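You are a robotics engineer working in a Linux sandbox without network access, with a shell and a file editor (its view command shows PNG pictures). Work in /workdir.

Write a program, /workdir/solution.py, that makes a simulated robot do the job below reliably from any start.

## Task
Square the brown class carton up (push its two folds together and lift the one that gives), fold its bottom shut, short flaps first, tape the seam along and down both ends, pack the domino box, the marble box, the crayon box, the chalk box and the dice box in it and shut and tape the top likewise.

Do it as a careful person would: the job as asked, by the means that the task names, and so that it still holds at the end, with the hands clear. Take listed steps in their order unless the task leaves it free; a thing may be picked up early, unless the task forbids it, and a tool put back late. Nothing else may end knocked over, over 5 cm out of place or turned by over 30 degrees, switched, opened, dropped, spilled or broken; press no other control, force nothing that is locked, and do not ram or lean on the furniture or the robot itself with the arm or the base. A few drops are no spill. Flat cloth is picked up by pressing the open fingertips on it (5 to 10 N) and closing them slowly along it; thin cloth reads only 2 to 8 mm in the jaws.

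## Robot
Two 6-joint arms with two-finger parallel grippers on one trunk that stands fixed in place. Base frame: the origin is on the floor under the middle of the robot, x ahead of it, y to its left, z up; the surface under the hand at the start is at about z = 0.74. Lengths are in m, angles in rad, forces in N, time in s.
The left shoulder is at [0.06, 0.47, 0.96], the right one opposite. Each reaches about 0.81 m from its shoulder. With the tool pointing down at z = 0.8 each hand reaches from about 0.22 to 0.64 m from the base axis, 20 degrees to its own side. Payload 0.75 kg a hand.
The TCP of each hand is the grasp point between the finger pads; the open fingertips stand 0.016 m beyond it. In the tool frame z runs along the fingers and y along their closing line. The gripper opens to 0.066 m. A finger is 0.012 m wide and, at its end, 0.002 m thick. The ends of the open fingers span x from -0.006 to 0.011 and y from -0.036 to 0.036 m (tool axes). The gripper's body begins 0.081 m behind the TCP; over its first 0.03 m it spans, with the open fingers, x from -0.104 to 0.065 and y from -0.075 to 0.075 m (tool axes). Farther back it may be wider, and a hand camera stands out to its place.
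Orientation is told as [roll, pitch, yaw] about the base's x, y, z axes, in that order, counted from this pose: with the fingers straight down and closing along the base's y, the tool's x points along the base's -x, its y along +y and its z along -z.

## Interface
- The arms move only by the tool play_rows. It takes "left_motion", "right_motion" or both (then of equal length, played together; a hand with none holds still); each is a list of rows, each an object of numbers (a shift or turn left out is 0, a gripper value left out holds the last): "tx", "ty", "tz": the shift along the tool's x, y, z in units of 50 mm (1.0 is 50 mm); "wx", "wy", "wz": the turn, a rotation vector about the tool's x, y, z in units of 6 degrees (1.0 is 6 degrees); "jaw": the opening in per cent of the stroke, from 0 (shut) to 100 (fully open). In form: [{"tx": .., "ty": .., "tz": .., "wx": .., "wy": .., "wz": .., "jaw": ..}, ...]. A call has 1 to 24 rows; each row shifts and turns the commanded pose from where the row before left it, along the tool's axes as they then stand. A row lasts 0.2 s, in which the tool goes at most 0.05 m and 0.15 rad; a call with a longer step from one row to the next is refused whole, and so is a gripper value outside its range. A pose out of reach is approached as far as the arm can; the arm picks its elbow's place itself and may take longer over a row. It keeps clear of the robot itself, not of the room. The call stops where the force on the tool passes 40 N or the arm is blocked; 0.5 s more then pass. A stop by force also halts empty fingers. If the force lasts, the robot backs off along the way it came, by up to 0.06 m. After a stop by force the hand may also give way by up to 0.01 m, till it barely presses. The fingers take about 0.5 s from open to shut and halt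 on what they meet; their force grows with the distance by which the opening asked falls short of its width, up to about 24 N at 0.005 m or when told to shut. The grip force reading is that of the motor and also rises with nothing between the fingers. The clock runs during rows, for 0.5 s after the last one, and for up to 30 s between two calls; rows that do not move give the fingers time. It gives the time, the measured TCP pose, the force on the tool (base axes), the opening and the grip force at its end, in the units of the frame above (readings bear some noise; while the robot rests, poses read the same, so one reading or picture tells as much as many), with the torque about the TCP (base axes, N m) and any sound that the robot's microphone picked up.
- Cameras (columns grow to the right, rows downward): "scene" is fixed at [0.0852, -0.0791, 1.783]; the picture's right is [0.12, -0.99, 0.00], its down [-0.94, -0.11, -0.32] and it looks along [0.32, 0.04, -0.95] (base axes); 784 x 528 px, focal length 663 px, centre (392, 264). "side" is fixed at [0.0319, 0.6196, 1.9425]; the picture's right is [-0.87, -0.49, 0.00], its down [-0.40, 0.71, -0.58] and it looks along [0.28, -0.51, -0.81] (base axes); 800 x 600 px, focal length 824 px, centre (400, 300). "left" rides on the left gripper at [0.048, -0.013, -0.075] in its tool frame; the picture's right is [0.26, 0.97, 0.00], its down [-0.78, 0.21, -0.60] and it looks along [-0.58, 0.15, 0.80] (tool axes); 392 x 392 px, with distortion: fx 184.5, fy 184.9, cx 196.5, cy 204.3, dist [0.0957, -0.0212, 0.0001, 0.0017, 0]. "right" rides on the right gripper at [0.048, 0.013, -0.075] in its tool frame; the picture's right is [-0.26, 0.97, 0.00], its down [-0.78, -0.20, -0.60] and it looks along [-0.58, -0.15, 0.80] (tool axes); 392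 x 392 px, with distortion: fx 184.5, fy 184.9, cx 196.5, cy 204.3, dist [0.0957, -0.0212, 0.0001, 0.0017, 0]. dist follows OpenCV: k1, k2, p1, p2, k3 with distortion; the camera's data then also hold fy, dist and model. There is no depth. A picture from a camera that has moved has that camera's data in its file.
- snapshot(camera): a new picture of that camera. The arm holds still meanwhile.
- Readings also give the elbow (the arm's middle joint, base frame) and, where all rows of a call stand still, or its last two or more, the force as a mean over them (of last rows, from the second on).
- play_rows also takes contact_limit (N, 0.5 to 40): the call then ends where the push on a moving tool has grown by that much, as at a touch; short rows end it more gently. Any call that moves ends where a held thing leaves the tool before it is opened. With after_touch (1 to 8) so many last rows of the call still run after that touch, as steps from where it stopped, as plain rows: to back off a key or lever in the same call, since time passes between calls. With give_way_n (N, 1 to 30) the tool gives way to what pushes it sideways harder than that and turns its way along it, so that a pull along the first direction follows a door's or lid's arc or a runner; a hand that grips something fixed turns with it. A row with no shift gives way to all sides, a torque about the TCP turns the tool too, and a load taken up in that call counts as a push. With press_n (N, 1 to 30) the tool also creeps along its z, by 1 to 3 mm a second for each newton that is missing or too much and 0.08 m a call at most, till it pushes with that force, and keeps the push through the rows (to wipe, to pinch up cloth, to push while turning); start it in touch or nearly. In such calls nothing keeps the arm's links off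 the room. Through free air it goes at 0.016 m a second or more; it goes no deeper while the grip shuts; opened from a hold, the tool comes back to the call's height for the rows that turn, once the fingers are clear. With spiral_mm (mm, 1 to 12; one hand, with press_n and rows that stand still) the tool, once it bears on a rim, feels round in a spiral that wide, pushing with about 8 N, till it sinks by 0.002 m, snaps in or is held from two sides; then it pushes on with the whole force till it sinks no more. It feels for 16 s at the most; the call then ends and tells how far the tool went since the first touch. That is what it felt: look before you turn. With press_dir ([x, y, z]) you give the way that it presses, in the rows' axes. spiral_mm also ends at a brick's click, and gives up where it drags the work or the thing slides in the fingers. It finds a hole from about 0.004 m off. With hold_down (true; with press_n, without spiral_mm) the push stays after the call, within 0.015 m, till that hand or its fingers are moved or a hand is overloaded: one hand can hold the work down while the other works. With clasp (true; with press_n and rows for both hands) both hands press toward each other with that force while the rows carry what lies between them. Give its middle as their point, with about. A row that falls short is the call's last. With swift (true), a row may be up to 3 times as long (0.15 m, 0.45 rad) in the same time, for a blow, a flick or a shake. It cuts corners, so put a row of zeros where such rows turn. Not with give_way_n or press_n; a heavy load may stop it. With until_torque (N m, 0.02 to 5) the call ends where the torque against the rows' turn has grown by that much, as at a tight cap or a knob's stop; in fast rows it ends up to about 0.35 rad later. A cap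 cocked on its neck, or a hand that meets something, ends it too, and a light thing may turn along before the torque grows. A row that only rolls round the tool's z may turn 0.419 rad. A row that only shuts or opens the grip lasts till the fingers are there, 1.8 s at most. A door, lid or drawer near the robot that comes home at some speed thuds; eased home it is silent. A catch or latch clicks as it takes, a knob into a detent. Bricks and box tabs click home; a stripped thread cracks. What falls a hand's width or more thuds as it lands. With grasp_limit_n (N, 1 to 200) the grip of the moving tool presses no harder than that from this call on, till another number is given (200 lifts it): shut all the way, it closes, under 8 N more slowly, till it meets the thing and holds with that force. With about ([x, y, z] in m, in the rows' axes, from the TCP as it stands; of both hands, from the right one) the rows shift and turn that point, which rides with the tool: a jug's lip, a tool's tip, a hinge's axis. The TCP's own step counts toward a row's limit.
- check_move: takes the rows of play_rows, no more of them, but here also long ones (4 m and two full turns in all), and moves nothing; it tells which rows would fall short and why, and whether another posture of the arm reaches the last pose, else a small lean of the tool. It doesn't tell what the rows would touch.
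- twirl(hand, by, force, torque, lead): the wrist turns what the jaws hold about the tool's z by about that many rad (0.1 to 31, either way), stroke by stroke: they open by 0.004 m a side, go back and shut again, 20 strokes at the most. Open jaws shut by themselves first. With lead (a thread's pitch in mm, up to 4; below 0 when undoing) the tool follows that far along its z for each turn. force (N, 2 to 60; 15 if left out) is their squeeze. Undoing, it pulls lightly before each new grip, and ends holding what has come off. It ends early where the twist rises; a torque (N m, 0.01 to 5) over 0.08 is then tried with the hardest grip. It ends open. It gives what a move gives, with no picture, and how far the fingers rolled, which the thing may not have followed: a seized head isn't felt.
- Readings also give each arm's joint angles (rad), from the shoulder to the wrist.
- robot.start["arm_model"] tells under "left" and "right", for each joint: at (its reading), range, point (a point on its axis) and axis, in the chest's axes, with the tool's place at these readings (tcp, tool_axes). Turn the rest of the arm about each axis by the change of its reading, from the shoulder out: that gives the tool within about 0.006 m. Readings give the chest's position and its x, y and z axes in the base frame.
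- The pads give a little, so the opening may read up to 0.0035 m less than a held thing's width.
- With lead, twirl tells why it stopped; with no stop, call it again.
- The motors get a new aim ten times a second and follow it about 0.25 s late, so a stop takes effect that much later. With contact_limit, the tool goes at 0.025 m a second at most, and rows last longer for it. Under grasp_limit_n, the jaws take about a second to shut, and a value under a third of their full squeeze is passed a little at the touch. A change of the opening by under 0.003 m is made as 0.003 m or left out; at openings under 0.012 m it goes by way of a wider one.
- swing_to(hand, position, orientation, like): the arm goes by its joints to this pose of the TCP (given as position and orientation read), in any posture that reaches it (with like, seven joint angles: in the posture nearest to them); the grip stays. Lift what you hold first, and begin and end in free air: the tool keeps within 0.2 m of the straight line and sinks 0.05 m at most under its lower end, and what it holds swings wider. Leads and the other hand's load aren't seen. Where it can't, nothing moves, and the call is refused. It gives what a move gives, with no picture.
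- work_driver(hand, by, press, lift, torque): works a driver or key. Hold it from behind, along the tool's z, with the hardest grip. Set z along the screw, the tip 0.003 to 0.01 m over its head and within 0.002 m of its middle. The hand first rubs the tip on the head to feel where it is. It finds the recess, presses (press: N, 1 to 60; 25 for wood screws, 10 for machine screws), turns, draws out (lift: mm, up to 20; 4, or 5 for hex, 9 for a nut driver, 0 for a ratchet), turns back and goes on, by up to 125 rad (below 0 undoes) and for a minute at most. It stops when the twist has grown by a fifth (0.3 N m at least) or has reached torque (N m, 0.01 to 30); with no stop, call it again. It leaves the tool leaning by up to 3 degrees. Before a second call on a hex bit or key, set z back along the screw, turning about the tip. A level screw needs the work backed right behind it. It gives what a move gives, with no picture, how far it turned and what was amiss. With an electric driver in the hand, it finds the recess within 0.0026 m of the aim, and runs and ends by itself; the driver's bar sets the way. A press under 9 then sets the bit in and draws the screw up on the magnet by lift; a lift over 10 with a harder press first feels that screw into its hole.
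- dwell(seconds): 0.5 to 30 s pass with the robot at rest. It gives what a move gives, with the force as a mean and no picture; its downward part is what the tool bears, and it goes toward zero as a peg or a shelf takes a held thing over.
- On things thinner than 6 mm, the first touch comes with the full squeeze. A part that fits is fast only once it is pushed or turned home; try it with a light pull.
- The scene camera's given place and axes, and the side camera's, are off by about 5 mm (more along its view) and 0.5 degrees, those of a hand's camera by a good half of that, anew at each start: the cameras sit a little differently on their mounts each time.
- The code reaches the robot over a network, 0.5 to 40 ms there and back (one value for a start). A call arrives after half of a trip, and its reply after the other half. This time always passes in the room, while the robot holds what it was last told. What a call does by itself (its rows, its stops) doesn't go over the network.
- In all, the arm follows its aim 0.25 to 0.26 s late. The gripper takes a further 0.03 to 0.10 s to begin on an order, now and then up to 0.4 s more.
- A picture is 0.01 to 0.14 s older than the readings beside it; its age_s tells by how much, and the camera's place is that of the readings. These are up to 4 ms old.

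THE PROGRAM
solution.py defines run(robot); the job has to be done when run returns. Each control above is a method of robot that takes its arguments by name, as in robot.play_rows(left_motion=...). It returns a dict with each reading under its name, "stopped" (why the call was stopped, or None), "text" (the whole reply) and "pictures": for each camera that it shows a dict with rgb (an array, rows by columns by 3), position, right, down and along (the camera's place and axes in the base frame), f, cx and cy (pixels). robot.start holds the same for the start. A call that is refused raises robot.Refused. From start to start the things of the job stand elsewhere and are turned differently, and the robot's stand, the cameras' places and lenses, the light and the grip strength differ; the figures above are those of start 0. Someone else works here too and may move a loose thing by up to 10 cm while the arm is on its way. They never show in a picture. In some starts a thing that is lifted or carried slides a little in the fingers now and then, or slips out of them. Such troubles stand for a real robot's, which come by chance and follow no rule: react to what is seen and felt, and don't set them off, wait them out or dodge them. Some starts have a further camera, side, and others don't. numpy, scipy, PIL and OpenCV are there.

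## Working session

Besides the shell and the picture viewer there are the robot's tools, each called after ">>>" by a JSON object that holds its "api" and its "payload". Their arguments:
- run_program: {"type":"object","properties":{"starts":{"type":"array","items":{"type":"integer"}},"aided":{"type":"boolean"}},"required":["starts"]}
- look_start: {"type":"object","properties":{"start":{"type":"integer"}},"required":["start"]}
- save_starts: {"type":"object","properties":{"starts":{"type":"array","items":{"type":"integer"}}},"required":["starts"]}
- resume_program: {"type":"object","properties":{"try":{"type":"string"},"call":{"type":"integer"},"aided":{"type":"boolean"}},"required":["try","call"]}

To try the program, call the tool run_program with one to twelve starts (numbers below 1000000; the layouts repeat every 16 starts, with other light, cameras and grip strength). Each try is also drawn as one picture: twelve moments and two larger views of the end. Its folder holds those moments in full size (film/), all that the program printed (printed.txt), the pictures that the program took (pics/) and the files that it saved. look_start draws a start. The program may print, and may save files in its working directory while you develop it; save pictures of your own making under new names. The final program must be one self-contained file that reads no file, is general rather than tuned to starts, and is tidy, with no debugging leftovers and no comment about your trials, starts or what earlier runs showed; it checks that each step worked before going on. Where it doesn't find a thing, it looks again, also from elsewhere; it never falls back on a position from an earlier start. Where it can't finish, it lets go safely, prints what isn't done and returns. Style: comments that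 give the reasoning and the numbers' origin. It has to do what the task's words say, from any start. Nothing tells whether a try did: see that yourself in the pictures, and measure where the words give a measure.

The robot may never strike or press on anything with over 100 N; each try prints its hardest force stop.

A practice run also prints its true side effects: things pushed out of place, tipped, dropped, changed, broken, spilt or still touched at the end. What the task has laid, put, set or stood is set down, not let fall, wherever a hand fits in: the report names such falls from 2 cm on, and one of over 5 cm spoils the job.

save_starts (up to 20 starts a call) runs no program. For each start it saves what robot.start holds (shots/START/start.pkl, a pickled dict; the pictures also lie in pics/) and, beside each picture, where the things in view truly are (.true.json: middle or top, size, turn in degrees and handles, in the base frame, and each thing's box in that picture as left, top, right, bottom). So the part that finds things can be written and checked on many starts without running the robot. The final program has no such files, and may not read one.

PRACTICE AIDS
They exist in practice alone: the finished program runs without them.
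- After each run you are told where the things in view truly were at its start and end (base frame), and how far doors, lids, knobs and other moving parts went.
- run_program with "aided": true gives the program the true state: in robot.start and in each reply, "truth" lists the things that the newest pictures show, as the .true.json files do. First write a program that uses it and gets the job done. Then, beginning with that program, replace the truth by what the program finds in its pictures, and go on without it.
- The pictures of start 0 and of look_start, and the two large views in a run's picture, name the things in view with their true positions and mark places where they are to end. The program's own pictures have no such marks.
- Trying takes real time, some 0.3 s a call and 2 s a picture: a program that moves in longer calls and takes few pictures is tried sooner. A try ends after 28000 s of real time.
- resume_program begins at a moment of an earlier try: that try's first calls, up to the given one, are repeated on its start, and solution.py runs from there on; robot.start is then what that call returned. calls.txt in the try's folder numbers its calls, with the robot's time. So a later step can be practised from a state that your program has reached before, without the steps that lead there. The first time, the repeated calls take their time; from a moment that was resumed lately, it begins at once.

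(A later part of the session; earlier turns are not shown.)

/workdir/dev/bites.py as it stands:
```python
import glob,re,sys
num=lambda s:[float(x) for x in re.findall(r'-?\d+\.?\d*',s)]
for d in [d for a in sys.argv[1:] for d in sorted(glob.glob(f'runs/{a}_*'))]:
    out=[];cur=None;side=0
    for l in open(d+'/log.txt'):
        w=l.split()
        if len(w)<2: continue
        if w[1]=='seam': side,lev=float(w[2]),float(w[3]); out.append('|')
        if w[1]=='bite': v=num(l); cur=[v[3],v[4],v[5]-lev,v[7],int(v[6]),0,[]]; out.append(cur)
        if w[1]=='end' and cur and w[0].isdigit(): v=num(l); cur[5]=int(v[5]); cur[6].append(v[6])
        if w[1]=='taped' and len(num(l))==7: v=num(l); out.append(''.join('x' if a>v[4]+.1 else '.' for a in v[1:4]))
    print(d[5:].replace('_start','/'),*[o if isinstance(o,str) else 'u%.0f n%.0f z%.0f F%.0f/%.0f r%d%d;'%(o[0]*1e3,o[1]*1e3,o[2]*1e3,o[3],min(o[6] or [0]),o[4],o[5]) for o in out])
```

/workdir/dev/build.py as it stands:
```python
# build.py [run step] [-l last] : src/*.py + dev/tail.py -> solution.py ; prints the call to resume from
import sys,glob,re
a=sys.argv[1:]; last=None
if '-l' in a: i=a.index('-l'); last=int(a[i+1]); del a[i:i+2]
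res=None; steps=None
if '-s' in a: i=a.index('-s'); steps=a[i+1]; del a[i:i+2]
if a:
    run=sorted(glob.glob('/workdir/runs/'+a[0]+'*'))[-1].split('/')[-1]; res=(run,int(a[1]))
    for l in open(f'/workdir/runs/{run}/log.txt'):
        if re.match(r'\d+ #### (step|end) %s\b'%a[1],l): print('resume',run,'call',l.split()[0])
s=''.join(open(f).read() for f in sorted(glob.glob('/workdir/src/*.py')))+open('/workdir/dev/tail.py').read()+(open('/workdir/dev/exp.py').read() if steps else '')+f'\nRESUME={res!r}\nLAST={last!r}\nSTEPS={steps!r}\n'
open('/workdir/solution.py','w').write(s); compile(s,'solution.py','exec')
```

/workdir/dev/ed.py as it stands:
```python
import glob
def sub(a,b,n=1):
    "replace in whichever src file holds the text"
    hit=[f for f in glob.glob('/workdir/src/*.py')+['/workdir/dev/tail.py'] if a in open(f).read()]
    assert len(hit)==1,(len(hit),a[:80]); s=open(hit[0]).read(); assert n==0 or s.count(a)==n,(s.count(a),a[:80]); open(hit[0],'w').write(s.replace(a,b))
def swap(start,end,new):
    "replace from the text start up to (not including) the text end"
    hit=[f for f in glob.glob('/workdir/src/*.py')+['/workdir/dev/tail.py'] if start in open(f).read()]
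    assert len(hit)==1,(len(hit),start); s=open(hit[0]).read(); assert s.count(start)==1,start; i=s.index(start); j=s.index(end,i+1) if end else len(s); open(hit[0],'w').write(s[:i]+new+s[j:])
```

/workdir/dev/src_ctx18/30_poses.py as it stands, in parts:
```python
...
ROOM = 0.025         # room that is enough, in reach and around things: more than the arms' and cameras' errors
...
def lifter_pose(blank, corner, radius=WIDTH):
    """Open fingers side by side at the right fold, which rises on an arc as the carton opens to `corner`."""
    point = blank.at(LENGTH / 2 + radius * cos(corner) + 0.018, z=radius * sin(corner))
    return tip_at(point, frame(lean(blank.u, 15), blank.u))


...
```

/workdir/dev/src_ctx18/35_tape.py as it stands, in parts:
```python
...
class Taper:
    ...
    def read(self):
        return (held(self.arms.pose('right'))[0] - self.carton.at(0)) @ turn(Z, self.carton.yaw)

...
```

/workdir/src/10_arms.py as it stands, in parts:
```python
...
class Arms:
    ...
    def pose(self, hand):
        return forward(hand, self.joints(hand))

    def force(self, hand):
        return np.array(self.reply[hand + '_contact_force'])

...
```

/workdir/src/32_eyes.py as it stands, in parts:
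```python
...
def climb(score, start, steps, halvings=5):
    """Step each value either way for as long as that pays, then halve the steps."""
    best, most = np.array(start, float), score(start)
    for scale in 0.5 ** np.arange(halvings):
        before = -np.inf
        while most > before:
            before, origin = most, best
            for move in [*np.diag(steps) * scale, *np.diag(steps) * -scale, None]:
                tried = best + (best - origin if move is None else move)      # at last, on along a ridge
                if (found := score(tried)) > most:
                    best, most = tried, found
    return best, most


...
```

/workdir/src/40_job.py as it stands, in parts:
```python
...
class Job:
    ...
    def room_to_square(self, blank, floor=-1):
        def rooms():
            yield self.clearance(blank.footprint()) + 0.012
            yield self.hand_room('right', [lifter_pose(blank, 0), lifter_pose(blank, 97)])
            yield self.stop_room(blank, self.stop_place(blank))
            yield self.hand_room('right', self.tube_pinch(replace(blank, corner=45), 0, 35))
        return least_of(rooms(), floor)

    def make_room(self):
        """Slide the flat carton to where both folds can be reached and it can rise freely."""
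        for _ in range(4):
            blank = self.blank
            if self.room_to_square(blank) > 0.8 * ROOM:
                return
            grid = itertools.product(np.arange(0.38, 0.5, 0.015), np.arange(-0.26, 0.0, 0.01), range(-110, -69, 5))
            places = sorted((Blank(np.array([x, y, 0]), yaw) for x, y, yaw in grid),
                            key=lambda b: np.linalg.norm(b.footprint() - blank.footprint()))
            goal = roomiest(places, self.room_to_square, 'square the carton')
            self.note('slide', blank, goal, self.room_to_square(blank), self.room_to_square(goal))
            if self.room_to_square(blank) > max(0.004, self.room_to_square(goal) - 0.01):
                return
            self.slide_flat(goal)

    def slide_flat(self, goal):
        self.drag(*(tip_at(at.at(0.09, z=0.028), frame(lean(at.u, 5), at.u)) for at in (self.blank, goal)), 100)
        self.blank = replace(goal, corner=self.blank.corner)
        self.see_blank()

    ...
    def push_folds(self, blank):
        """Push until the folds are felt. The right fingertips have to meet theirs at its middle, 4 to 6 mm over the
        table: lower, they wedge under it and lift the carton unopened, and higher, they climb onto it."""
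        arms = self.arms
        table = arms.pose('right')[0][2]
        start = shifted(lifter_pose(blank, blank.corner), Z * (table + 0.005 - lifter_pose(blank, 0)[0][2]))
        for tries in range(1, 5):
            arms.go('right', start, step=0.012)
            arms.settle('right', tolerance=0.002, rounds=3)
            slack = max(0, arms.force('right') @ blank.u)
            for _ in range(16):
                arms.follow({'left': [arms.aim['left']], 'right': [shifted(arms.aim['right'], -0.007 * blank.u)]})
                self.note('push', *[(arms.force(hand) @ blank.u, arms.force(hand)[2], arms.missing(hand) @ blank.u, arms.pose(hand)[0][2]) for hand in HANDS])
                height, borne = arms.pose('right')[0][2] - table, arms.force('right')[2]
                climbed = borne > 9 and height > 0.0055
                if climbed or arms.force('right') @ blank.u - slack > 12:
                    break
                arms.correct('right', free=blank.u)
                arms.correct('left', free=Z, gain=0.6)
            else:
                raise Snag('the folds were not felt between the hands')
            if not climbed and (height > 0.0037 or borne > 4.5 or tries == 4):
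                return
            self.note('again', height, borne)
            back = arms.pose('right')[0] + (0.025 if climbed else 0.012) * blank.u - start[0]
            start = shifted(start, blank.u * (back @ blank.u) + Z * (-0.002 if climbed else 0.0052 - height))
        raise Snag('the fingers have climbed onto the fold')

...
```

```bash
cd /workdir; python3 - <<'E'
exec(open('/workdir/dev/ed.py').read())
sub('''                height, borne = arms.pose('right')[0][2] - table, arms.force('right')[2]
                climbed = borne > 9 and height > 0.0055
                if climbed or arms.force('right') @ blank.u - slack > 12:
''','''                height, borne, push = arms.pose('right')[0][2] - table, arms.force('right')[2], arms.force('right') @ blank.u - slack
                climbed = height > 0.0052 and borne > np.clip(push, 4.5, 9)
                if climbed or push > 12:
''')
sub("Z * (table + 0.005 - lifter_pose(blank, 0)[0][2]))","Z * (table + 0.0045 - lifter_pose(blank, 0)[0][2]))")
sub('''        for _ in range(4):
            blank = self.blank
            if self.room_to_square(blank) > 0.8 * ROOM:
                return
''','''        before = -np.inf
        for _ in range(4):
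            blank, room = self.blank, self.room_to_square(self.blank)
            if room > 0.8 * ROOM or -0.01 < room < before + 0.002:      # it turns only as long as it also slides
                return
''')
sub('''            if self.room_to_square(blank) > max(0.004, self.room_to_square(goal) - 0.01):
                return
            self.slide_flat(goal)
''','''            if room > max(0.004, self.room_to_square(goal) - 0.01):
                return
            self.slide_flat(goal)
            before = room
''')
E
python3 dev/build.py; cat dev/sn.sh dev/e.sh; python3 dev/bites.py 115 | tail -30 | cut -c1-160
```

```text
#!/bin/bash
# sn.sh run : last step and snags of each start
for d in runs/$1_*; do echo "--- ${d#runs/} $(grep -E '#### ' $d/log.txt | tail -1 | cut -c1-50)"; grep -E "SNAG|FAILED|!!" $d/log.txt | grep -v -E "heard: (rip|snap)|!! stopped" | sed 's/; the commanded pose is now the measured one//' | cut -c1-${2:-170} | head -10; done
# e.sh RUN : end strokes in short
grep -E " (bite|end|PROBE|missed|SNAG|FAILED|!!)" runs/$1*/log.txt | grep -v "heard: rip" | awk '$2!="end" || NR%2==0' | sed 's/twist.swivel.rock/rot/; s/  */ /g' | cut -c1-175
115/19
115/20 | u132 n13 z-2 F12/6 r13; xxx | u134 n11 z-4 F11/7 r13; xxx | u131 n11 z-5 F2/3 r11; u113 n20 z-7 F9/5 r22; xxx | u135 n12 z-5 F11/6 r13; xxx
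115/21
115/24 | u131 n14 z-4 F12/5 r13; xxx | u133 n15 z-4 F11/6 r13; xxx | u131 n22 z-12 F5/5 r13; xxx | u133 n12 z-5 F12/6 r13; xxx
115/26 | u129 n13 z-3 F10/5 r13; xxx
115/27 | u130 n14 z-3 F12/6 r13; xxx | u132 n13 z-2 F10/7 r13; xxx | u131 n13 z9 F4/0 r00; u135 n21 z-9 F3/6 r24; xxx | u136 n13 z-5 F11/3 r13; xxx
115/29 | u129 n10 z-4 F11/5 r13; xxx | u133 n15 z-2 F10/5 r13; xxx | u122 n22 z-11 F8/5 r14; .xx | u131 n13 z2 F11/5 r13; xxx | u131 n24 z-4 F13/8 r14; xxx
115/30 | u129 n13 z-6 F11/5 r13; | u113 n14 z10 F12/8 r12; u141 n22 z-14 F11/4 r02; u146 n2 z-14 F13/5 r12; xxx | u139 n-1 z-4 F11/6 r13; xxx | u132 n10 z-4 F1/
```

>>> {"api": "run_program", "payload": {"starts": [31,32,33,34,35,36,37,38], "aided": true}}

```text
start 31: the program ran to its end; ended at 2051 s after 1214 calls; force stops 0; side effects: none; picture: runs/118_start31/film.png
truly, at the start (base frame, m): brown class carton middle [0.442, -0.092, 0.742], turned -98.0 degrees; domino box middle [0.48, 0.326, 0.767], turned 138.0 degrees; brown class carton inside top [0.398, -0.085, 0.828], turned -98.0 degrees; marble box middle [0.592, 0.252, 0.768], turned 131.0 degrees; crayon box middle [0.471, 0.133, 0.763], turned 133.0 degrees; chalk box middle [0.41, 0.255, 0.762], turned 140.0 degrees; dice box middle [0.53, 0.195, 0.765], turned 137.0 degrees; brown class carton left bottom flap middle [0.358, -0.044, 0.749], turned to 0.0 degrees (shut 90.0, open 0.0); brown class carton front bottom flap middle [0.349, -0.078, 0.742], turned to 0.0 degrees (shut 90.0, open 0.0); brown class carton left wall middle [0.447, -0.057, 0.749], turned to 2.0 degrees (shut 90.0, open 0.0); goods board middle [0.482, 0.24, 0.744], turned 45.0 degrees; brown class carton back bottom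 flap middle [0.325, -0.246, 0.752], turned to 0.0 degrees (shut 90.0, open 0.0); brown class carton back wall middle [0.417, -0.26, 0.752], turned to 178.0 degrees (shut 90.0, open 0.0); brown class carton left top flap middle [0.536, -0.07, 0.749], turned to 0.0 degrees (shut 90.0, open 0.0); brown class carton right bottom flap middle [0.323, -0.282, 0.745], turned to -0.0 degrees (shut 90.0, open 0.0); brown class carton front top flap middle [0.535, -0.105, 0.742], turned to 0.0 degrees (shut 90.0, open 0.0)
truly, at the end (base frame, m): brown class carton middle [0.426, -0.107, 0.792], turned -48.0 degrees; dice box middle [0.3, -0.162, 0.791], turned 131.0 degrees; blue tape gun middle [0.426, -0.485, 0.769], turned -11.0 degrees
truly, parts that move: brown class carton left bottom flap turns from 90 (shut) to 0 (open) degrees: 0 at the start, -7.4 to 125.9 on the way, 89.7 at the end; brown class carton front bottom flap turns from 90 (shut) to 0 (open) degrees: 0 at the start, -26.7 to 90.3 on the way, 90 at the end; brown class carton left wall turns from 90 (shut) to 0 (open) degrees: 2 at the start, 2 to 135 on the way, 90.2 at the end; brown class carton back bottom flap turns from 90 (shut) to 0 (open) degrees: 0 at the start, -30.1 to 90.3 on the way, 90 at the end; brown class carton back wall turns from 90 (shut) to 0 (open) degrees: 178 at the start, 45 to 178 on the way, 89.8 at the end; brown class carton left top flap turns from 90 (shut) to 0 (open) degrees: 0 at the start, -1.5 to 108 on the way, 90 at the end; brown class carton right bottom flap turns from 90 (shut) to 0 (open) degrees: -0 at the start, -0 to 117.2 on the way, 89.7 at the end; brown class carton front top flap turns from 90 (shut) to 0 (open) degrees: 0 at the start, -25.4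 to 90.3 on the way, 90.3 at the end
Trying to square the carton up: the carton has not opened.

start 32: the program ran to its end; ended at 1965 s after 1161 calls; force stops 0; side effects: none; picture: runs/118_start32/film.png
truly, at the start (base frame, m): brown class carton middle [0.387, -0.092, 0.742], turned -76.0 degrees; domino box middle [0.543, 0.148, 0.767], turned 0.0 degrees; brown class carton inside top [0.344, -0.103, 0.828], turned -76.0 degrees; marble box middle [0.41, 0.13, 0.768], turned -7.0 degrees; crayon box middle [0.422, 0.299, 0.763], turned -5.0 degrees; chalk box middle [0.549, 0.248, 0.762], turned 2.0 degrees; dice box middle [0.419, 0.213, 0.765], turned -1.0 degrees; goods board middle [0.485, 0.211, 0.744], turned -93.0 degrees; brown class carton left bottom flap middle [0.292, -0.079, 0.749], turned to 0.0 degrees (shut 90.0, open 0.0); brown class carton front bottom flap middle [0.296, -0.114, 0.742], turned to 0.0 degrees (shut 90.0, open 0.0); brown class carton left wall middle [0.379, -0.058, 0.749], turned to 2.0 degrees (shut 90.0, open 0.0); brown class carton left top flap middle [0.466, -0.036, 0.749], turned to 0.0 degrees (shut 90.0, open 0.0); brown class carton back bottom flap middle [0.337, -0.279, 0.752], turned to 0.0 degrees (shut 90.0, open 0.0); brown class carton front top flap middle [0.479, -0.07, 0.742], turned to 0.0 degrees (shut 90.0, open 0.0); brown class carton back wall middle [0.428, -0.257, 0.752], turned to 178.0 degrees (shut 90.0, open 0.0); brown class carton right bottom flap middle [0.349, -0.313, 0.745], turned to -0.0 degrees (shut 90.0, open 0.0)
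truly, at the end (base frame, m): brown class carton middle [0.422, -0.095, 0.792], turned -47.0 degrees; dice box middle [0.296, -0.148, 0.791], turned -50.0 degrees; blue tape gun middle [0.448, -0.558, 0.769], turned 11.0 degrees
truly, parts that move: brown class carton left bottom flap turns from 90 (shut) to 0 (open) degrees: 0 at the start, -6.7 to 126 on the way, 89.7 at the end; brown class carton front bottom flap turns from 90 (shut) to 0 (open) degrees: 0 at the start, -24 to 90.3 on the way, 90 at the end; brown class carton left wall turns from 90 (shut) to 0 (open) degrees: 2 at the start, 2 to 135 on the way, 89.5 at the end; brown class carton left top flap turns from 90 (shut) to 0 (open) degrees: 0 at the start, -1.2 to 106.3 on the way, 90 at the end; brown class carton back bottom flap turns from 90 (shut) to 0 (open) degrees: 0 at the start, -33.9 to 90.3 on the way, 90 at the end; brown class carton front top flap turns from 90 (shut) to 0 (open) degrees: 0 at the start, -29.4 to 90.3 on the way, 90.3 at the end; brown class carton back wall turns from 90 (shut) to 0 (open) degrees: 178 at the start, 45 to 178 on the way, 90.5 at the end; brown class carton right bottom flap turns from 90 (shut) to 0 (open) degrees: -0 at the start, -3.8 to 115.4 on the way, 89.7 at the end

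start 33: the program ran to its end; ended at 2488 s after 1544 calls; force stops 0; side effects: none; picture: runs/118_start33/film.png
truly, at the start (base frame, m): domino box middle [0.64, 0.069, 0.767], turned -27.0 degrees; brown class carton inside top [0.426, -0.165, 0.828], turned -106.0 degrees; marble box middle [0.512, 0.112, 0.768], turned -34.0 degrees; crayon box middle [0.599, 0.259, 0.763], turned -32.0 degrees; chalk box middle [0.69, 0.156, 0.762], turned -25.0 degrees; dice box middle [0.558, 0.183, 0.765], turned -28.0 degrees; brown class carton left bottom flap middle [0.392, -0.119, 0.749], turned to 0.0 degrees (shut 90.0, open 0.0); brown class carton front bottom flap middle [0.378, -0.152, 0.742], turned to 0.0 degrees (shut 90.0, open 0.0); brown class carton left wall middle [0.478, -0.144, 0.749], turned to 2.0 degrees (shut 90.0, open 0.0); brown class carton back bottom flap middle [0.331, -0.315, 0.752], turned to 0.0 degrees (shut 90.0, open 0.0); brown class carton right bottom flap middle [0.325, -0.35, 0.745], turned to -0.0 degrees (shut 90.0, open 0.0); brown class carton back wall middle [0.422, -0.341, 0.752], turned to 178.0 degrees (shut 90.0, open 0.0); brown class carton left top flap middle [0.565, -0.169, 0.749], turned to 0.0 degrees (shut 90.0, open 0.0); brown class carton right wall middle [0.412, -0.375, 0.745], turned to 2.0 degrees (shut 90.0, open 0.0); brown class carton front top flap middle [0.559, -0.203, 0.742], turned to 0.0 degrees (shut 90.0, open 0.0); brown class carton back top flap middle [0.512, -0.367, 0.752], turned to 0.0 degrees (shut 90.0, open 0.0)
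truly, at the end (base frame, m): brown class carton middle [0.426, -0.101, 0.792], turned -47.0 degrees; dice box middle [0.299, -0.161, 0.791], turned -48.0 degrees
truly, parts that move: brown class carton left bottom flap turns from 90 (shut) to 0 (open) degrees: 0 at the start, -8.4 to 126.2 on the way, 89.7 at the end; brown class carton front bottom flap turns from 90 (shut) to 0 (open) degrees: 0 at the start, -22.7 to 90.3 on the way, 90 at the end; brown class carton left wall turns from 90 (shut) to 0 (open) degrees: 2 at the start, 2 to 135 on the way, 87.9 at the end; brown class carton back bottom flap turns from 90 (shut) to 0 (open) degrees: 0 at the start, -28.7 to 90.3 on the way, 90 at the end; brown class carton right bottom flap turns from 90 (shut) to 0 (open) degrees: -0 at the start, -7.3 to 118.3 on the way, 89.7 at the end; brown class carton back wall turns from 90 (shut) to 0 (open) degrees: 178 at the start, 45 to 178 on the way, 92.1 at the end; brown class carton left top flap turns from 90 (shut) to 0 (open) degrees: 0 at the start, -1.1 to 109.9 on the way, 89.9 at the end; brown class carton right wall turns from 90 (shut) to 0 (open) degrees: 2 at the start, 2 to 135 on the way, 87.9 at the end
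Trying to shut the bottom and tape one half of it: the end of the carton has got out of the gun's reach.
Trying to shut the bottom and tape one half of it: the tape does not reach down the end.
Trying to shut the bottom and tape one half of it: stopped in row 10 (right hand): the held thing left the tool; the commanded pose is now the measured one.
Trying to pack the chalk box: stopped in row 4 (right hand): the held thing left the tool; the commanded pose is now the measured one.
Trying to shut the top and tape one half of it: the end of the carton has got out of the gun's reach.

start 34: the program ran to its end; ended at 2294 s after 1415 calls; force stops 0; side effects: none; picture: runs/118_start34/film.png
truly, at the start (base frame, m): brown class carton middle [0.398, -0.166, 0.742], turned -92.0 degrees; domino box middle [0.423, 0.085, 0.767], turned -89.0 degrees; brown class carton inside top [0.354, -0.165, 0.828], turned -92.0 degrees; marble box middle [0.402, 0.218, 0.768], turned -96.0 degrees; crayon box middle [0.572, 0.209, 0.763], turned -94.0 degrees; chalk box middle [0.523, 0.081, 0.762], turned -87.0 degrees; dice box middle [0.486, 0.21, 0.765], turned -90.0 degrees; brown class carton left bottom flap middle [0.309, -0.128, 0.749], turned to 0.0 degrees (shut 90.0, open 0.0); brown class carton left wall middle [0.399, -0.131, 0.749], turned to 2.0 degrees (shut 90.0, open 0.0); brown class carton front bottom flap middle [0.304, -0.163, 0.742], turned to 0.0 degrees (shut 90.0, open 0.0); goods board middle [0.485, 0.144, 0.744], turned 178.0 degrees; brown class carton left top flap middle [0.489, -0.134, 0.749], turned to 0.0 degrees (shut 90.0, open 0.0); brown class carton front top flap middle [0.492, -0.17, 0.742], turned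 to 0.0 degrees (shut 90.0, open 0.0); brown class carton back bottom flap middle [0.298, -0.333, 0.752], turned to 0.0 degrees (shut 90.0, open 0.0); brown class carton back wall middle [0.392, -0.336, 0.752], turned to 178.0 degrees (shut 90.0, open 0.0); brown class carton back top flap middle [0.486, -0.339, 0.752], turned to 0.0 degrees (shut 90.0, open 0.0)
truly, at the end (base frame, m): brown class carton middle [0.425, -0.091, 0.792], turned -47.0 degrees; dice box middle [0.296, -0.145, 0.791], turned -46.0 degrees
truly, parts that move: brown class carton left bottom flap turns from 90 (shut) to 0 (open) degrees: 0 at the start, 0 to 125.5 on the way, 89.7 at the end; brown class carton left wall turns from 90 (shut) to 0 (open) degrees: 2 at the start, 2 to 135 on the way, 87.9 at the end; brown class carton front bottom flap turns from 90 (shut) to 0 (open) degrees: 0 at the start, -28.8 to 90.3 on the way, 90 at the end; brown class carton left top flap turns from 90 (shut) to 0 (open) degrees: 0 at the start, -0.9 to 107.8 on the way, 90 at the end; brown class carton front top flap turns from 90 (shut) to 0 (open) degrees: 0 at the start, -22.3 to 90.3 on the way, 90.3 at the end; brown class carton back bottom flap turns from 90 (shut) to 0 (open) degrees: 0 at the start, -28.9 to 90.3 on the way, 90 at the end; brown class carton back wall turns from 90 (shut) to 0 (open) degrees: 178 at the start, 45 to 178 on the way, 92.1 at the end; brown class carton back top flap turns from 90 (shut) to 0 (open) degrees: 0 at the start, -30.1 to 90.3 on the way, 90.1 at the end
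Trying to shut the bottom and tape one half of it: stopped in row 6 (right hand): the held thing left the tool; the commanded pose is now the measured one.
Trying to shut the bottom and tape one half of it: stopped in row 7 (right hand): the held thing left the tool; the commanded pose is now the measured one.
Trying to tape the other half of the top: stopped in row 1 (right hand): the held thing left the tool; the commanded pose is now the measured one.

start 35: the program ran to its end; ended at 2204 s after 1331 calls; force stops 1, the hardest at 53 N; side effects: none; picture: runs/118_start35/film.png
truly, at the start (base frame, m): brown class carton middle [0.429, -0.06, 0.742], turned -119.0 degrees; domino box middle [0.53, 0.341, 0.767], turned 161.0 degrees; brown class carton inside top [0.39, -0.038, 0.828], turned -119.0 degrees; marble box middle [0.662, 0.316, 0.768], turned 154.0 degrees; crayon box middle [0.597, 0.159, 0.763], turned 156.0 degrees; chalk box middle [0.493, 0.248, 0.762], turned 163.0 degrees; dice box middle [0.627, 0.239, 0.765], turned 160.0 degrees; brown class carton back bottom flap middle [0.263, -0.162, 0.752], turned to 0.0 degrees (shut 90.0, open 0.0); brown class carton front bottom flap middle [0.347, -0.014, 0.742], turned to 0.0 degrees (shut 90.0, open 0.0); brown class carton left bottom flap middle [0.367, 0.014, 0.749], turned to 0.0 degrees (shut 90.0, open 0.0); brown class carton back wall middle [0.345, -0.208, 0.752], turned to 178.0 degrees (shut 90.0, open 0.0); brown class carton left wall middle [0.446, -0.03, 0.749], turned to 2.0 degrees (shut 90.0, open 0.0); brown class carton right bottom flap middle [0.25, -0.195, 0.745], turned to -0.0 degrees (shut 90.0, open 0.0); brown class carton back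 top flap middle [0.427, -0.254, 0.752], turned to 0.0 degrees (shut 90.0, open 0.0); brown class carton front top flap middle [0.51, -0.106, 0.742], turned to 0.0 degrees (shut 90.0, open 0.0); brown class carton left top flap middle [0.524, -0.074, 0.749], turned to 0.0 degrees (shut 90.0, open 0.0)
truly, at the end (base frame, m): brown class carton middle [0.422, -0.095, 0.792], turned -48.0 degrees; dice box middle [0.304, -0.158, 0.791], turned 134.0 degrees
truly, parts that move: brown class carton back bottom flap turns from 90 (shut) to 0 (open) degrees: 0 at the start, -28.7 to 90.3 on the way, 90 at the end; brown class carton front bottom flap turns from 90 (shut) to 0 (open) degrees: 0 at the start, -26.9 to 90.3 on the way, 90 at the end; brown class carton left bottom flap turns from 90 (shut) to 0 (open) degrees: 0 at the start, -6.3 to 126 on the way, 89.7 at the end; brown class carton back wall turns from 90 (shut) to 0 (open) degrees: 178 at the start, 45 to 178 on the way, 92.2 at the end; brown class carton left wall turns from 90 (shut) to 0 (open) degrees: 2 at the start, 2 to 135 on the way, 87.8 at the end; brown class carton right bottom flap turns from 90 (shut) to 0 (open) degrees: -0 at the start, -0 to 118 on the way, 89.7 at the end; brown class carton back top flap turns from 90 (shut) to 0 (open) degrees: 0 at the start, -28.4 to 90.3 on the way, 89.9 at the end; brown class carton front top flap turns from 90 (shut) to 0 (open) degrees: 0 at the start, -26.2 to 90.3 on the way, 90.2 at the end
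Trying to square the carton up: stopped in row 5 (right hand): the force on the tool passed its limit at 53 N (the readings are from after the stop); the commanded pose is now the measured one.
Trying to shut the bottom and tape one half of it: the end of the carton has got out of the gun's reach.
Trying to shut the top and tape one half of it: the end of the carton has got out of the gun's reach.

start 36: the program ran to its end; ended at 2143 s after 1290 calls; force stops 0; side effects: none; picture: runs/118_start36/film.png
truly, at the start (base frame, m): domino box middle [0.551, 0.311, 0.767], turned 123.0 degrees; brown class carton inside top [0.389, -0.131, 0.828], turned -82.0 degrees; marble box middle [0.641, 0.21, 0.768], turned 116.0 degrees; crayon box middle [0.493, 0.126, 0.763], turned 118.0 degrees; chalk box middle [0.465, 0.26, 0.762], turned 125.0 degrees; dice box middle [0.566, 0.171, 0.765], turned 122.0 degrees; brown class carton left bottom flap middle [0.339, -0.102, 0.749], turned to 0.0 degrees (shut 90.0, open 0.0); brown class carton front bottom flap middle [0.34, -0.137, 0.742], turned to 0.0 degrees (shut 90.0, open 0.0); brown class carton left wall middle [0.428, -0.089, 0.749], turned to 2.0 degrees (shut 90.0, open 0.0); brown class carton back bottom flap middle [0.364, -0.306, 0.752], turned to 0.0 degrees (shut 90.0, open 0.0); brown class carton left top flap middle [0.517, -0.077, 0.749], turned to 0.0 degrees (shut 90.0, open 0.0); brown class carton front top flap middle [0.526, -0.111, 0.742], turned to 0.0 degrees (shut 90.0, open 0.0); brown class carton back wall middle [0.457, -0.292, 0.752], turned to 178.0 degrees (shut 90.0, open 0.0); brown class carton right bottom flap middle [0.373, -0.34, 0.745],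 turned to -0.0 degrees (shut 90.0, open 0.0); brown class carton right wall middle [0.462, -0.327, 0.745], turned to 2.0 degrees (shut 90.0, open 0.0)
truly, at the end (base frame, m): brown class carton middle [0.426, -0.097, 0.792], turned -46.0 degrees; dice box middle [0.3, -0.153, 0.791], turned 134.0 degrees
truly, parts that move: brown class carton left bottom flap turns from 90 (shut) to 0 (open) degrees: 0 at the start, -3.2 to 126 on the way, 89.7 at the end; brown class carton front bottom flap turns from 90 (shut) to 0 (open) degrees: 0 at the start, -26.7 to 90.3 on the way, 90 at the end; brown class carton left wall turns from 90 (shut) to 0 (open) degrees: 2 at the start, 2 to 135 on the way, 88.6 at the end; brown class carton back bottom flap turns from 90 (shut) to 0 (open) degrees: 0 at the start, -28.2 to 90.3 on the way, 90 at the end; brown class carton left top flap turns from 90 (shut) to 0 (open) degrees: 0 at the start, -1.4 to 108.5 on the way, 90 at the end; brown class carton front top flap turns from 90 (shut) to 0 (open) degrees: 0 at the start, -22 to 90.3 on the way, 90.2 at the end; brown class carton back wall turns from 90 (shut) to 0 (open) degrees: 178 at the start, 45 to 178 on the way, 91.4 at the end; brown class carton right bottom flap turns from 90 (shut) to 0 (open) degrees: -0 at the start, -2.5 to 117.3 on the way, 89.7 at the end
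Trying to tape the other half of the top: stopped in row 8 (right hand): the held thing left the tool; the commanded pose is now the measured one.
Trying to tape the other half of the top: stopped in row 9 (right hand): the held thing left the tool; the commanded pose is now the measured one.
Trying to tape the other half of the top: the handle of the gun is not in the fingers.
Trying to tape the other half of the top: the handle of the gun is not in the fingers.
Trying to tape the other half of the top: the handle of the gun is not in the fingers.
Trying to tape the other half of the top: the handle of the gun is not in the fingers.
failed 15 Snag('given up')

start 37: the program ran to its end; ended at 2207 s after 1301 calls; force stops 0; side effects: none; picture: runs/118_start37/film.png
truly, at the start (base frame, m): brown class carton middle [0.368, -0.253, 0.742], turned -68.0 degrees; domino box middle [0.436, 0.147, 0.767], turned -155.0 degrees; brown class carton inside top [0.327, -0.27, 0.828], turned -68.0 degrees; marble box middle [0.549, 0.22, 0.768], turned -162.0 degrees; crayon box middle [0.61, 0.061, 0.763], turned -160.0 degrees; chalk box middle [0.473, 0.054, 0.762], turned -153.0 degrees; dice box middle [0.576, 0.14, 0.765], turned -156.0 degrees; goods board middle [0.516, 0.114, 0.744], turned 112.0 degrees; brown class carton left wall middle [0.355, -0.221, 0.749], turned to 2.0 degrees (shut 90.0, open 0.0); brown class carton left bottom flap middle [0.272, -0.255, 0.749], turned to 0.0 degrees (shut 90.0, open 0.0); brown class carton left top flap middle [0.438, -0.187, 0.749], turned to 0.0 degrees (shut 90.0, open 0.0); brown class carton front bottom flap middle [0.281, -0.289, 0.742], turned to 0.0 degrees (shut 90.0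, open 0.0); brown class carton front top flap middle [0.455, -0.218, 0.742], turned to 0.0 degrees (shut 90.0, open 0.0); brown class carton back wall middle [0.432, -0.411, 0.752], turned to 178.0 degrees (shut 90.0, open 0.0); brown class carton back bottom flap middle [0.345, -0.446, 0.752], turned to 0.0 degrees (shut 90.0, open 0.0); brown class carton back top flap middle [0.519, -0.375, 0.752], turned to 0.0 degrees (shut 90.0, open 0.0)
truly, at the end (base frame, m): brown class carton middle [0.43, -0.097, 0.792], turned -45.0 degrees; dice box middle [0.302, -0.149, 0.791], turned 133.0 degrees
truly, parts that move: brown class carton left wall turns from 90 (shut) to 0 (open) degrees: 2 at the start, 2 to 135 on the way, 91.9 at the end; brown class carton left bottom flap turns from 90 (shut) to 0 (open) degrees: 0 at the start, -9.6 to 126.6 on the way, 89.7 at the end; brown class carton left top flap turns from 90 (shut) to 0 (open) degrees: 0 at the start, -1.4 to 109.4 on the way, 89.9 at the end; brown class carton front bottom flap turns from 90 (shut) to 0 (open) degrees: 0 at the start, -24.5 to 90.3 on the way, 90 at the end; brown class carton front top flap turns from 90 (shut) to 0 (open) degrees: 0 at the start, -25.9 to 90.3 on the way, 90.2 at the end; brown class carton back wall turns from 90 (shut) to 0 (open) degrees: 178 at the start, 45 to 178 on the way, 88.1 at the end; brown class carton back bottom flap turns from 90 (shut) to 0 (open) degrees: 0 at the start, -28.2 to 90.3 on the way, 90 at the end; brown class carton back top flap turns from 90 (shut) to 0 (open) degrees: 0 at the start, -27.2 to 90.3 on the way, 90.2 at the end
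Trying to shut the top and tape one half of it: the end of the carton has got out of the gun's reach.

start 38: the program ran to its end; ended at 1929 s after 1129 calls; force stops 0; side effects: none; picture: runs/118_start38/film.png
truly, at the start (base frame, m): brown class carton middle [0.427, -0.073, 0.742], turned -87.0 degrees; domino box middle [0.507, 0.305, 0.767], turned 164.0 degrees; brown class carton inside top [0.382, -0.075, 0.828], turned -87.0 degrees; marble box middle [0.64, 0.286, 0.768], turned 157.0 degrees; crayon box middle [0.582, 0.126, 0.763], turned 159.0 degrees; chalk box middle [0.474, 0.211, 0.762], turned 166.0 degrees; dice box middle [0.609, 0.208, 0.765], turned 163.0 degrees; goods board middle [0.546, 0.228, 0.744], turned 71.0 degrees; brown class carton front bottom flap middle [0.333, -0.078, 0.742], turned to 0.0 degrees (shut 90.0, open 0.0); brown class carton left bottom flap middle [0.335, -0.043, 0.749], turned to 0.0 degrees (shut 90.0, open 0.0); brown class carton back bottom flap middle [0.342, -0.248, 0.752], turned to 0.0 degrees (shut 90.0, open 0.0); brown class carton left wall middle [0.425, -0.038, 0.749], turned to 2.0 degrees (shut 90.0, open 0.0); brown class carton back wall middle [0.435, -0.243, 0.752], turned to 178.0 degrees (shut 90.0, open 0.0); brown class carton right bottom flap middle [0.347, -0.282, 0.745], turned to -0.0 degrees (shut 90.0, open 0.0); brown class carton right wall middle [0.437, -0.278, 0.745], turned to 2.0 degrees (shut 90.0, open 0.0); brown class carton left top flap middle [0.515, -0.034, 0.749], turned to 0.0 degrees (shut 90.0, open 0.0)
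truly, at the end (base frame, m): brown class carton middle [0.433, -0.107, 0.792], turned -52.0 degrees; dice box middle [0.299, -0.148, 0.791], turned 128.0 degrees
truly, parts that move: brown class carton front bottom flap turns from 90 (shut) to 0 (open) degrees: 0 at the start, -30.1 to 90.3 on the way, 90 at the end; brown class carton left bottom flap turns from 90 (shut) to 0 (open) degrees: 0 at the start, -1.5 to 127.4 on the way, 89.7 at the end; brown class carton back bottom flap turns from 90 (shut) to 0 (open) degrees: 0 at the start, -27.8 to 90.3 on the way, 90 at the end; brown class carton left wall turns from 90 (shut) to 0 (open) degrees: 2 at the start, 2 to 135 on the way, 91.9 at the end; brown class carton back wall turns from 90 (shut) to 0 (open) degrees: 178 at the start, 45 to 178 on the way, 88.1 at the end; brown class carton right bottom flap turns from 90 (shut) to 0 (open) degrees: -0 at the start, -3.6 to 118 on the way, 89.7 at the end; brown class carton right wall turns from 90 (shut) to 0 (open) degrees: 2 at the start, 2 to 135 on the way, 91.9 at the end; brown class carton left top flap turns from 90 (shut) to 0 (open) degrees: 0 at the start, -1.2 to 109.9 on the way, 90 at the end
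Trying to pack the chalk box: the chalk box is not in the fingers.
```

```bash
cd /workdir; dev/sn.sh 118 200; grep -n "gun\|SNAG" runs/118_start36/log.txt | sed -n '/^[0-9]*:1[12][0-9][0-9] /p' | cut -c1-190 | tail -52 | head -36
```

```text
--- 118_start31 1214 #### end 17
112 SNAG square the carton up the carton has not opened square:1614
--- 118_start32 1161 #### end 17
--- 118_start33 1544 #### end 17
285 SNAG shut the bottom and tape one half of it the end of the carton has got out of the gun's reach tape_half:2082
496 SNAG shut the bottom and tape one half of it the tape does not reach down the end tape_half:2104
518 SNAG shut the bottom and tape one half of it stopped in row 10 (right hand): the held thing left the tool take_gun:1953 < tape_half:2083
1029   !! heard: thud
1029 SNAG pack the chalk box stopped in row 4 (right hand): the held thing left the tool stow:2309 < pack:2350
1223 SNAG shut the top and tape one half of it the end of the carton has got out of the gun's reach tape_half:2082
--- 118_start34 1415 #### end 17
254   !! heard: thud
254 SNAG shut the bottom and tape one half of it stopped in row 6 (right hand): the held thing left the tool glide:356 < travel:385 < __init__:1243 < tape_half:2084
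382 SNAG shut the bottom and tape one half of it stopped in row 7 (right hand): the held thing left the tool move:1261 < fly:1265 < tape_half:2089
1285   !! heard: thud
1285 SNAG tape the other half of the top stopped in row 1 (right hand): the held thing left the tool glide:356 < travel:385 < __init__:1243 < tape_half:2084
--- 118_start35 1331 #### end 17
135 SNAG square the carton up stopped in row 5 (right hand): the force on the tool passed its limit at 53 N (the readings are from after the stop) square:1597
327 SNAG shut the bottom and tape one half of it the end of the carton has got out of the gun's reach tape_half:2082
1019 SNAG shut the top and tape one half of it the end of the carton has got out of the gun's reach tape_half:2082
--- 118_start36 1024 #### step 15 tape the other half of the top t
1042 SNAG tape the other half of the top stopped in row 8 (right hand): the held thing left the tool take_gun:1953 < tape_half:2083
1122 SNAG tape the other half of the top stopped in row 9 (right hand): the held thing left the tool move:1261 < press_on:1283 < press_true:1305 < roll_down:1370 < end:1393 < tape_half:2088
1242 SNAG tape the other half of the top the handle of the gun is not in the fingers grip_gun:1933 < lay_gun:2035 < bring_gun:2055 < ready_gun:2060 < tape_half:2079
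1256 SNAG tape the other half of the top the handle of the gun is not in the fingers grip_gun:1933 < lay_gun:2035 < bring_gun:2055 < ready_gun:2060 < tape_half:2079
1269 SNAG tape the other half of the top the handle of the gun is not in the fingers grip_gun:1933 < lay_gun:2035 < bring_gun:2055 < ready_gun:2060 < tape_half:2079
1284 SNAG tape the other half of the top the handle of the gun is not in the fingers grip_gun:1933 < lay_gun:2035 < bring_gun:2055 < ready_gun:2060 < tape_half:2079
1290 FAILED Snag('given up') run:2556
--- 118_start37 1301 #### end 17
991 SNAG shut the top and tape one half of it the end of the carton has got out of the gun's reach tape_half:2082
--- 118_start38 1129 #### end 17
718 SNAG pack the chalk box the chalk box is not in the fingers take:2291 < get_box:2334 < pack:2349
1787:1203 gun 1 [ 0.816 -0.404  6.375] 0.508 0.000
1788:1203 gun -1 [   0.824   -0.406 -168.375] 0.540 0.000
1789:1203 gun 0 [   0.783   -0.41  -177.   ] 0.561 0.769
1790:1203 lay gun Gun(handle=array([ 0.783, -0.41 ,  0.769]), yaw=np.float64(-177.0), side=0) Gun(handle=array([ 0.417, -0.519,  0.769]), yaw=np.float64(8.625), side=1)
1808:1220 gun 1 [  0.715  -0.489 153.375] 0.976 0.000
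1809:1220 gun -1 [  0.713  -0.489 153.   ] 0.954 0.148
1810:1220 gun 0 [  0.715  -0.494 157.125] 0.993 0.380
1811:1220 lay gun Gun(handle=array([ 0.715, -0.494,  0.769]), yaw=np.float64(157.125), side=0) Gun(handle=array([ 0.417, -0.519,  0.769]), yaw=np.float64(8.625), side=1)
1828:1236 gun 1 [  0.623  -0.496 150.   ] 0.959 0.000
1829:1236 gun -1 [  0.623  -0.497 150.   ] 0.945 0.169
1830:1236 gun 0 [  0.624  -0.499 154.5  ] 0.989 0.392
1831:1236 lay gun Gun(handle=array([ 0.624, -0.499,  0.769]), yaw=np.float64(154.5), side=0) Gun(handle=array([ 0.417, -0.519,  0.769]), yaw=np.float64(8.625), side=1)
1833:1238 gun 1 [  0.544  -0.419 166.5  ] 0.000 0.000
1834:1238 gun -1 [  0.544  -0.419 166.5  ] 0.000 0.000
1835:1238 gun 0 [  0.544  -0.419 166.5  ] 0.000 0.000
1837:1240 gun 1 [  0.624  -0.483 157.875] 0.000 0.000
1838:1240 gun -1 [  0.624  -0.489 141.375] 0.000 0.000
1839:1240 gun 0 [  0.619  -0.484 156.   ] 0.000 0.000
1842:1242 SNAG tape the other half of the top the handle of the gun is not in the fingers grip_gun:1933 < lay_gun:2035 < bring_gun:2055 < ready_gun:2060 < tape_half:2079
1851:1249 gun 1 [  0.624  -0.493 152.25 ] 0.968 0.000
1852:1249 gun -1 [  0.621  -0.495 150.   ] 0.959 0.188
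1853:1249 gun 0 [  0.623  -0.498 154.5  ] 0.992 0.386
1854:1249 lay gun Gun(handle=array([ 0.623, -0.498,  0.769]), yaw=np.float64(154.5), side=0) Gun(handle=array([ 0.417, -0.519,  0.769]), yaw=np.float64(8.625), side=1)
1856:1251 gun 1 [  0.543  -0.418 166.5  ] 0.000 0.000
1857:1251 gun -1 [  0.543  -0.418 166.5  ] 0.000 0.000
1858:1251 gun 0 [  0.543  -0.418 166.5  ] 0.000 0.000
1860:1253 gun 1 [  0.624  -0.476 160.125] 0.000 0.000
1861:1253 gun -1 [  0.621  -0.458 175.5  ] 0.000 0.000
1862:1253 gun 0 [  0.588  -0.418 196.5  ] 0.000 0.000
1866:1256 SNAG tape the other half of the top the handle of the gun is not in the fingers grip_gun:1933 < lay_gun:2035 < bring_gun:2055 < ready_gun:2060 < tape_half:2079
1875:1263 gun 1 [  0.624  -0.493 152.25 ] 0.971 0.000
1876:1263 gun -1 [  0.62   -0.495 150.75 ] 0.966 0.189
1877:1263 gun 0 [  0.623  -0.498 154.5  ] 0.992 0.386
1878:1263 lay gun Gun(handle=array([ 0.623, -0.498,  0.769]), yaw=np.float64(154.5), side=0) Gun(handle=array([ 0.417, -0.519,  0.769]), yaw=np.float64(8.625), side=1)
1880:1265 gun 1 [  0.543  -0.418 166.5  ] 0.000 0.000
1881:1265 gun -1 [  0.543  -0.418 166.5  ] 0.000 0.000
```

```bash
cd /workdir; grep -v "~" runs/118_start36/log.txt | sed -n '/^1[01][0-9][0-9] /p' | sed -n '/^104[0-2] /,$p' | grep -v "gun [-01]" | cut -c1-230 | tail -32; S=runs/118_start36/shots; ls $S | grep jpg | sed -n '/^1[12]/p' | tr '\n' ' '
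```

```text
1094    top 0.017 [0.017 0.018 0.008] [] False [-0.1  2.   8.9]
1095   !! heard: rip
1095    top 0.026 [0.026 0.018 0.009] ['rip'] False [-0.7  2.   8.9]
1096    top 0.035 [0.035 0.018 0.008] [] False [0.2 3.  9.5]
1097   !! heard: rip
1097    top 0.045 [0.045 0.018 0.008] ['rip'] False [-0.9  2.4  9.3]
1098    top 0.054 [0.054 0.018 0.009] [] False [0.  3.  9.3]
1099   !! heard: rip
1099    top 0.062 [0.062 0.018 0.008] ['rip'] False [-0.5  2.1 10. ]
1100    top 0.072 [0.072 0.018 0.008] [] False [-0.3  2.8  8.5]
1101    top 0.080 [0.08  0.018 0.009] [] False [-0.9  2.7  9.2]
1102   !! heard: rip
1102    top 0.089 [0.089 0.017 0.009] ['rip'] False [1.  3.7 8.6]
1103    PROBE topend read [0.089 0.017 0.009] F [-2.   3.3  8.6] true [0.086 0.009 0.013] tilt 64 twist/swivel/rock [-0.5 -2.6  0.7] axis [ 0.02 -1.    0.03] cost 0.6
1104    top 0.099 [0.099 0.018 0.008] [] False [-0.3  2.1  8.3]
1105   !! heard: rip
1105    top 0.110 [0.11  0.018 0.008] ['rip'] False [0.5 1.9 8.1]
1106    top 0.124 [0.124 0.015 0.007] [] False [1.4 0.6 4.7]
1107    top 0.133 [ 0.133  0.007 -0.   ] [] True [-0.2 -1.1 -3.2]
1108 seam 0.011 -0.003
1111   !! heard: snap
1117    missed [ 0.106  0.006 -0.014]
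1122   !! stopped in row 9 (right hand): the held thing left the tool; the commanded pose is now the measured one
1122 SNAG tape the other half of the top stopped in row 9 (right hand): the held thing left the tool; the commanded pose is now the measured one move:1261 < press_on:1283 < press_true:1305 < roll_down:1370 < end:1393 < tape_half:2
1123 == snag t=1898 C(0.365,-0.158 y-46.3 c91 L90 R90 N90 F90) l miss [0 0 0] F [0 1 5] w 0.0658 r miss [0 0 0] F [1 0 0] w 0.0000
1134 fit C(0.364,-0.154 y-45.8 c90 L90 R90 N90 F90) 0.994 0.014
1134 lay gun Gun(handle=array([ 0.719, -0.451,  0.769]), yaw=np.float64(172.5), side=0) Gun(handle=array([ 0.417, -0.519,  0.769]), yaw=np.float64(8.625), side=1)
1146 pressed [-0.    -0.    -0.012] [-3.3 -0.2 12.2]
1154 lay gun Gun(handle=array([ 0.728, -0.432,  0.769]), yaw=np.float64(-180.375), side=0) Gun(handle=array([ 0.417, -0.519,  0.769]), yaw=np.float64(8.625), side=1)
1163 pressed [-0.    -0.    -0.012] [-3.  0. 16.]
1178 lay gun Gun(handle=array([ 0.764, -0.411,  0.769]), yaw=np.float64(-177.0), side=0) Gun(handle=array([ 0.417, -0.519,  0.769]), yaw=np.float64(8.625), side=1)
1188 pressed [-0.    -0.    -0.009] [-3.7  0.1 12.6]
1103_side.jpg 1123_scene.jpg 1134_scene.jpg 1154_scene.jpg 1169_scene.jpg 1171_right.jpg 1174_right.jpg 1176_right.jpg 1194_scene.jpg 1196_right.jpg 1198_right.jpg 1201_right.jpg 1220_scene.jpg 1236_scene.jpg 1238_right.jpg 1240_right.jpg 1243_scene.jpg 1249_scene.jpg 1251_right.jpg 1253_right.jpg 1257_scene.jpg 1263_scene.jpg 1265_right.jpg 1267_right.jpg 1270_scene.jpg 1276_scene.jpg 1278_right.jpg 1282_right.jpg 1285_scene.jpg 
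```

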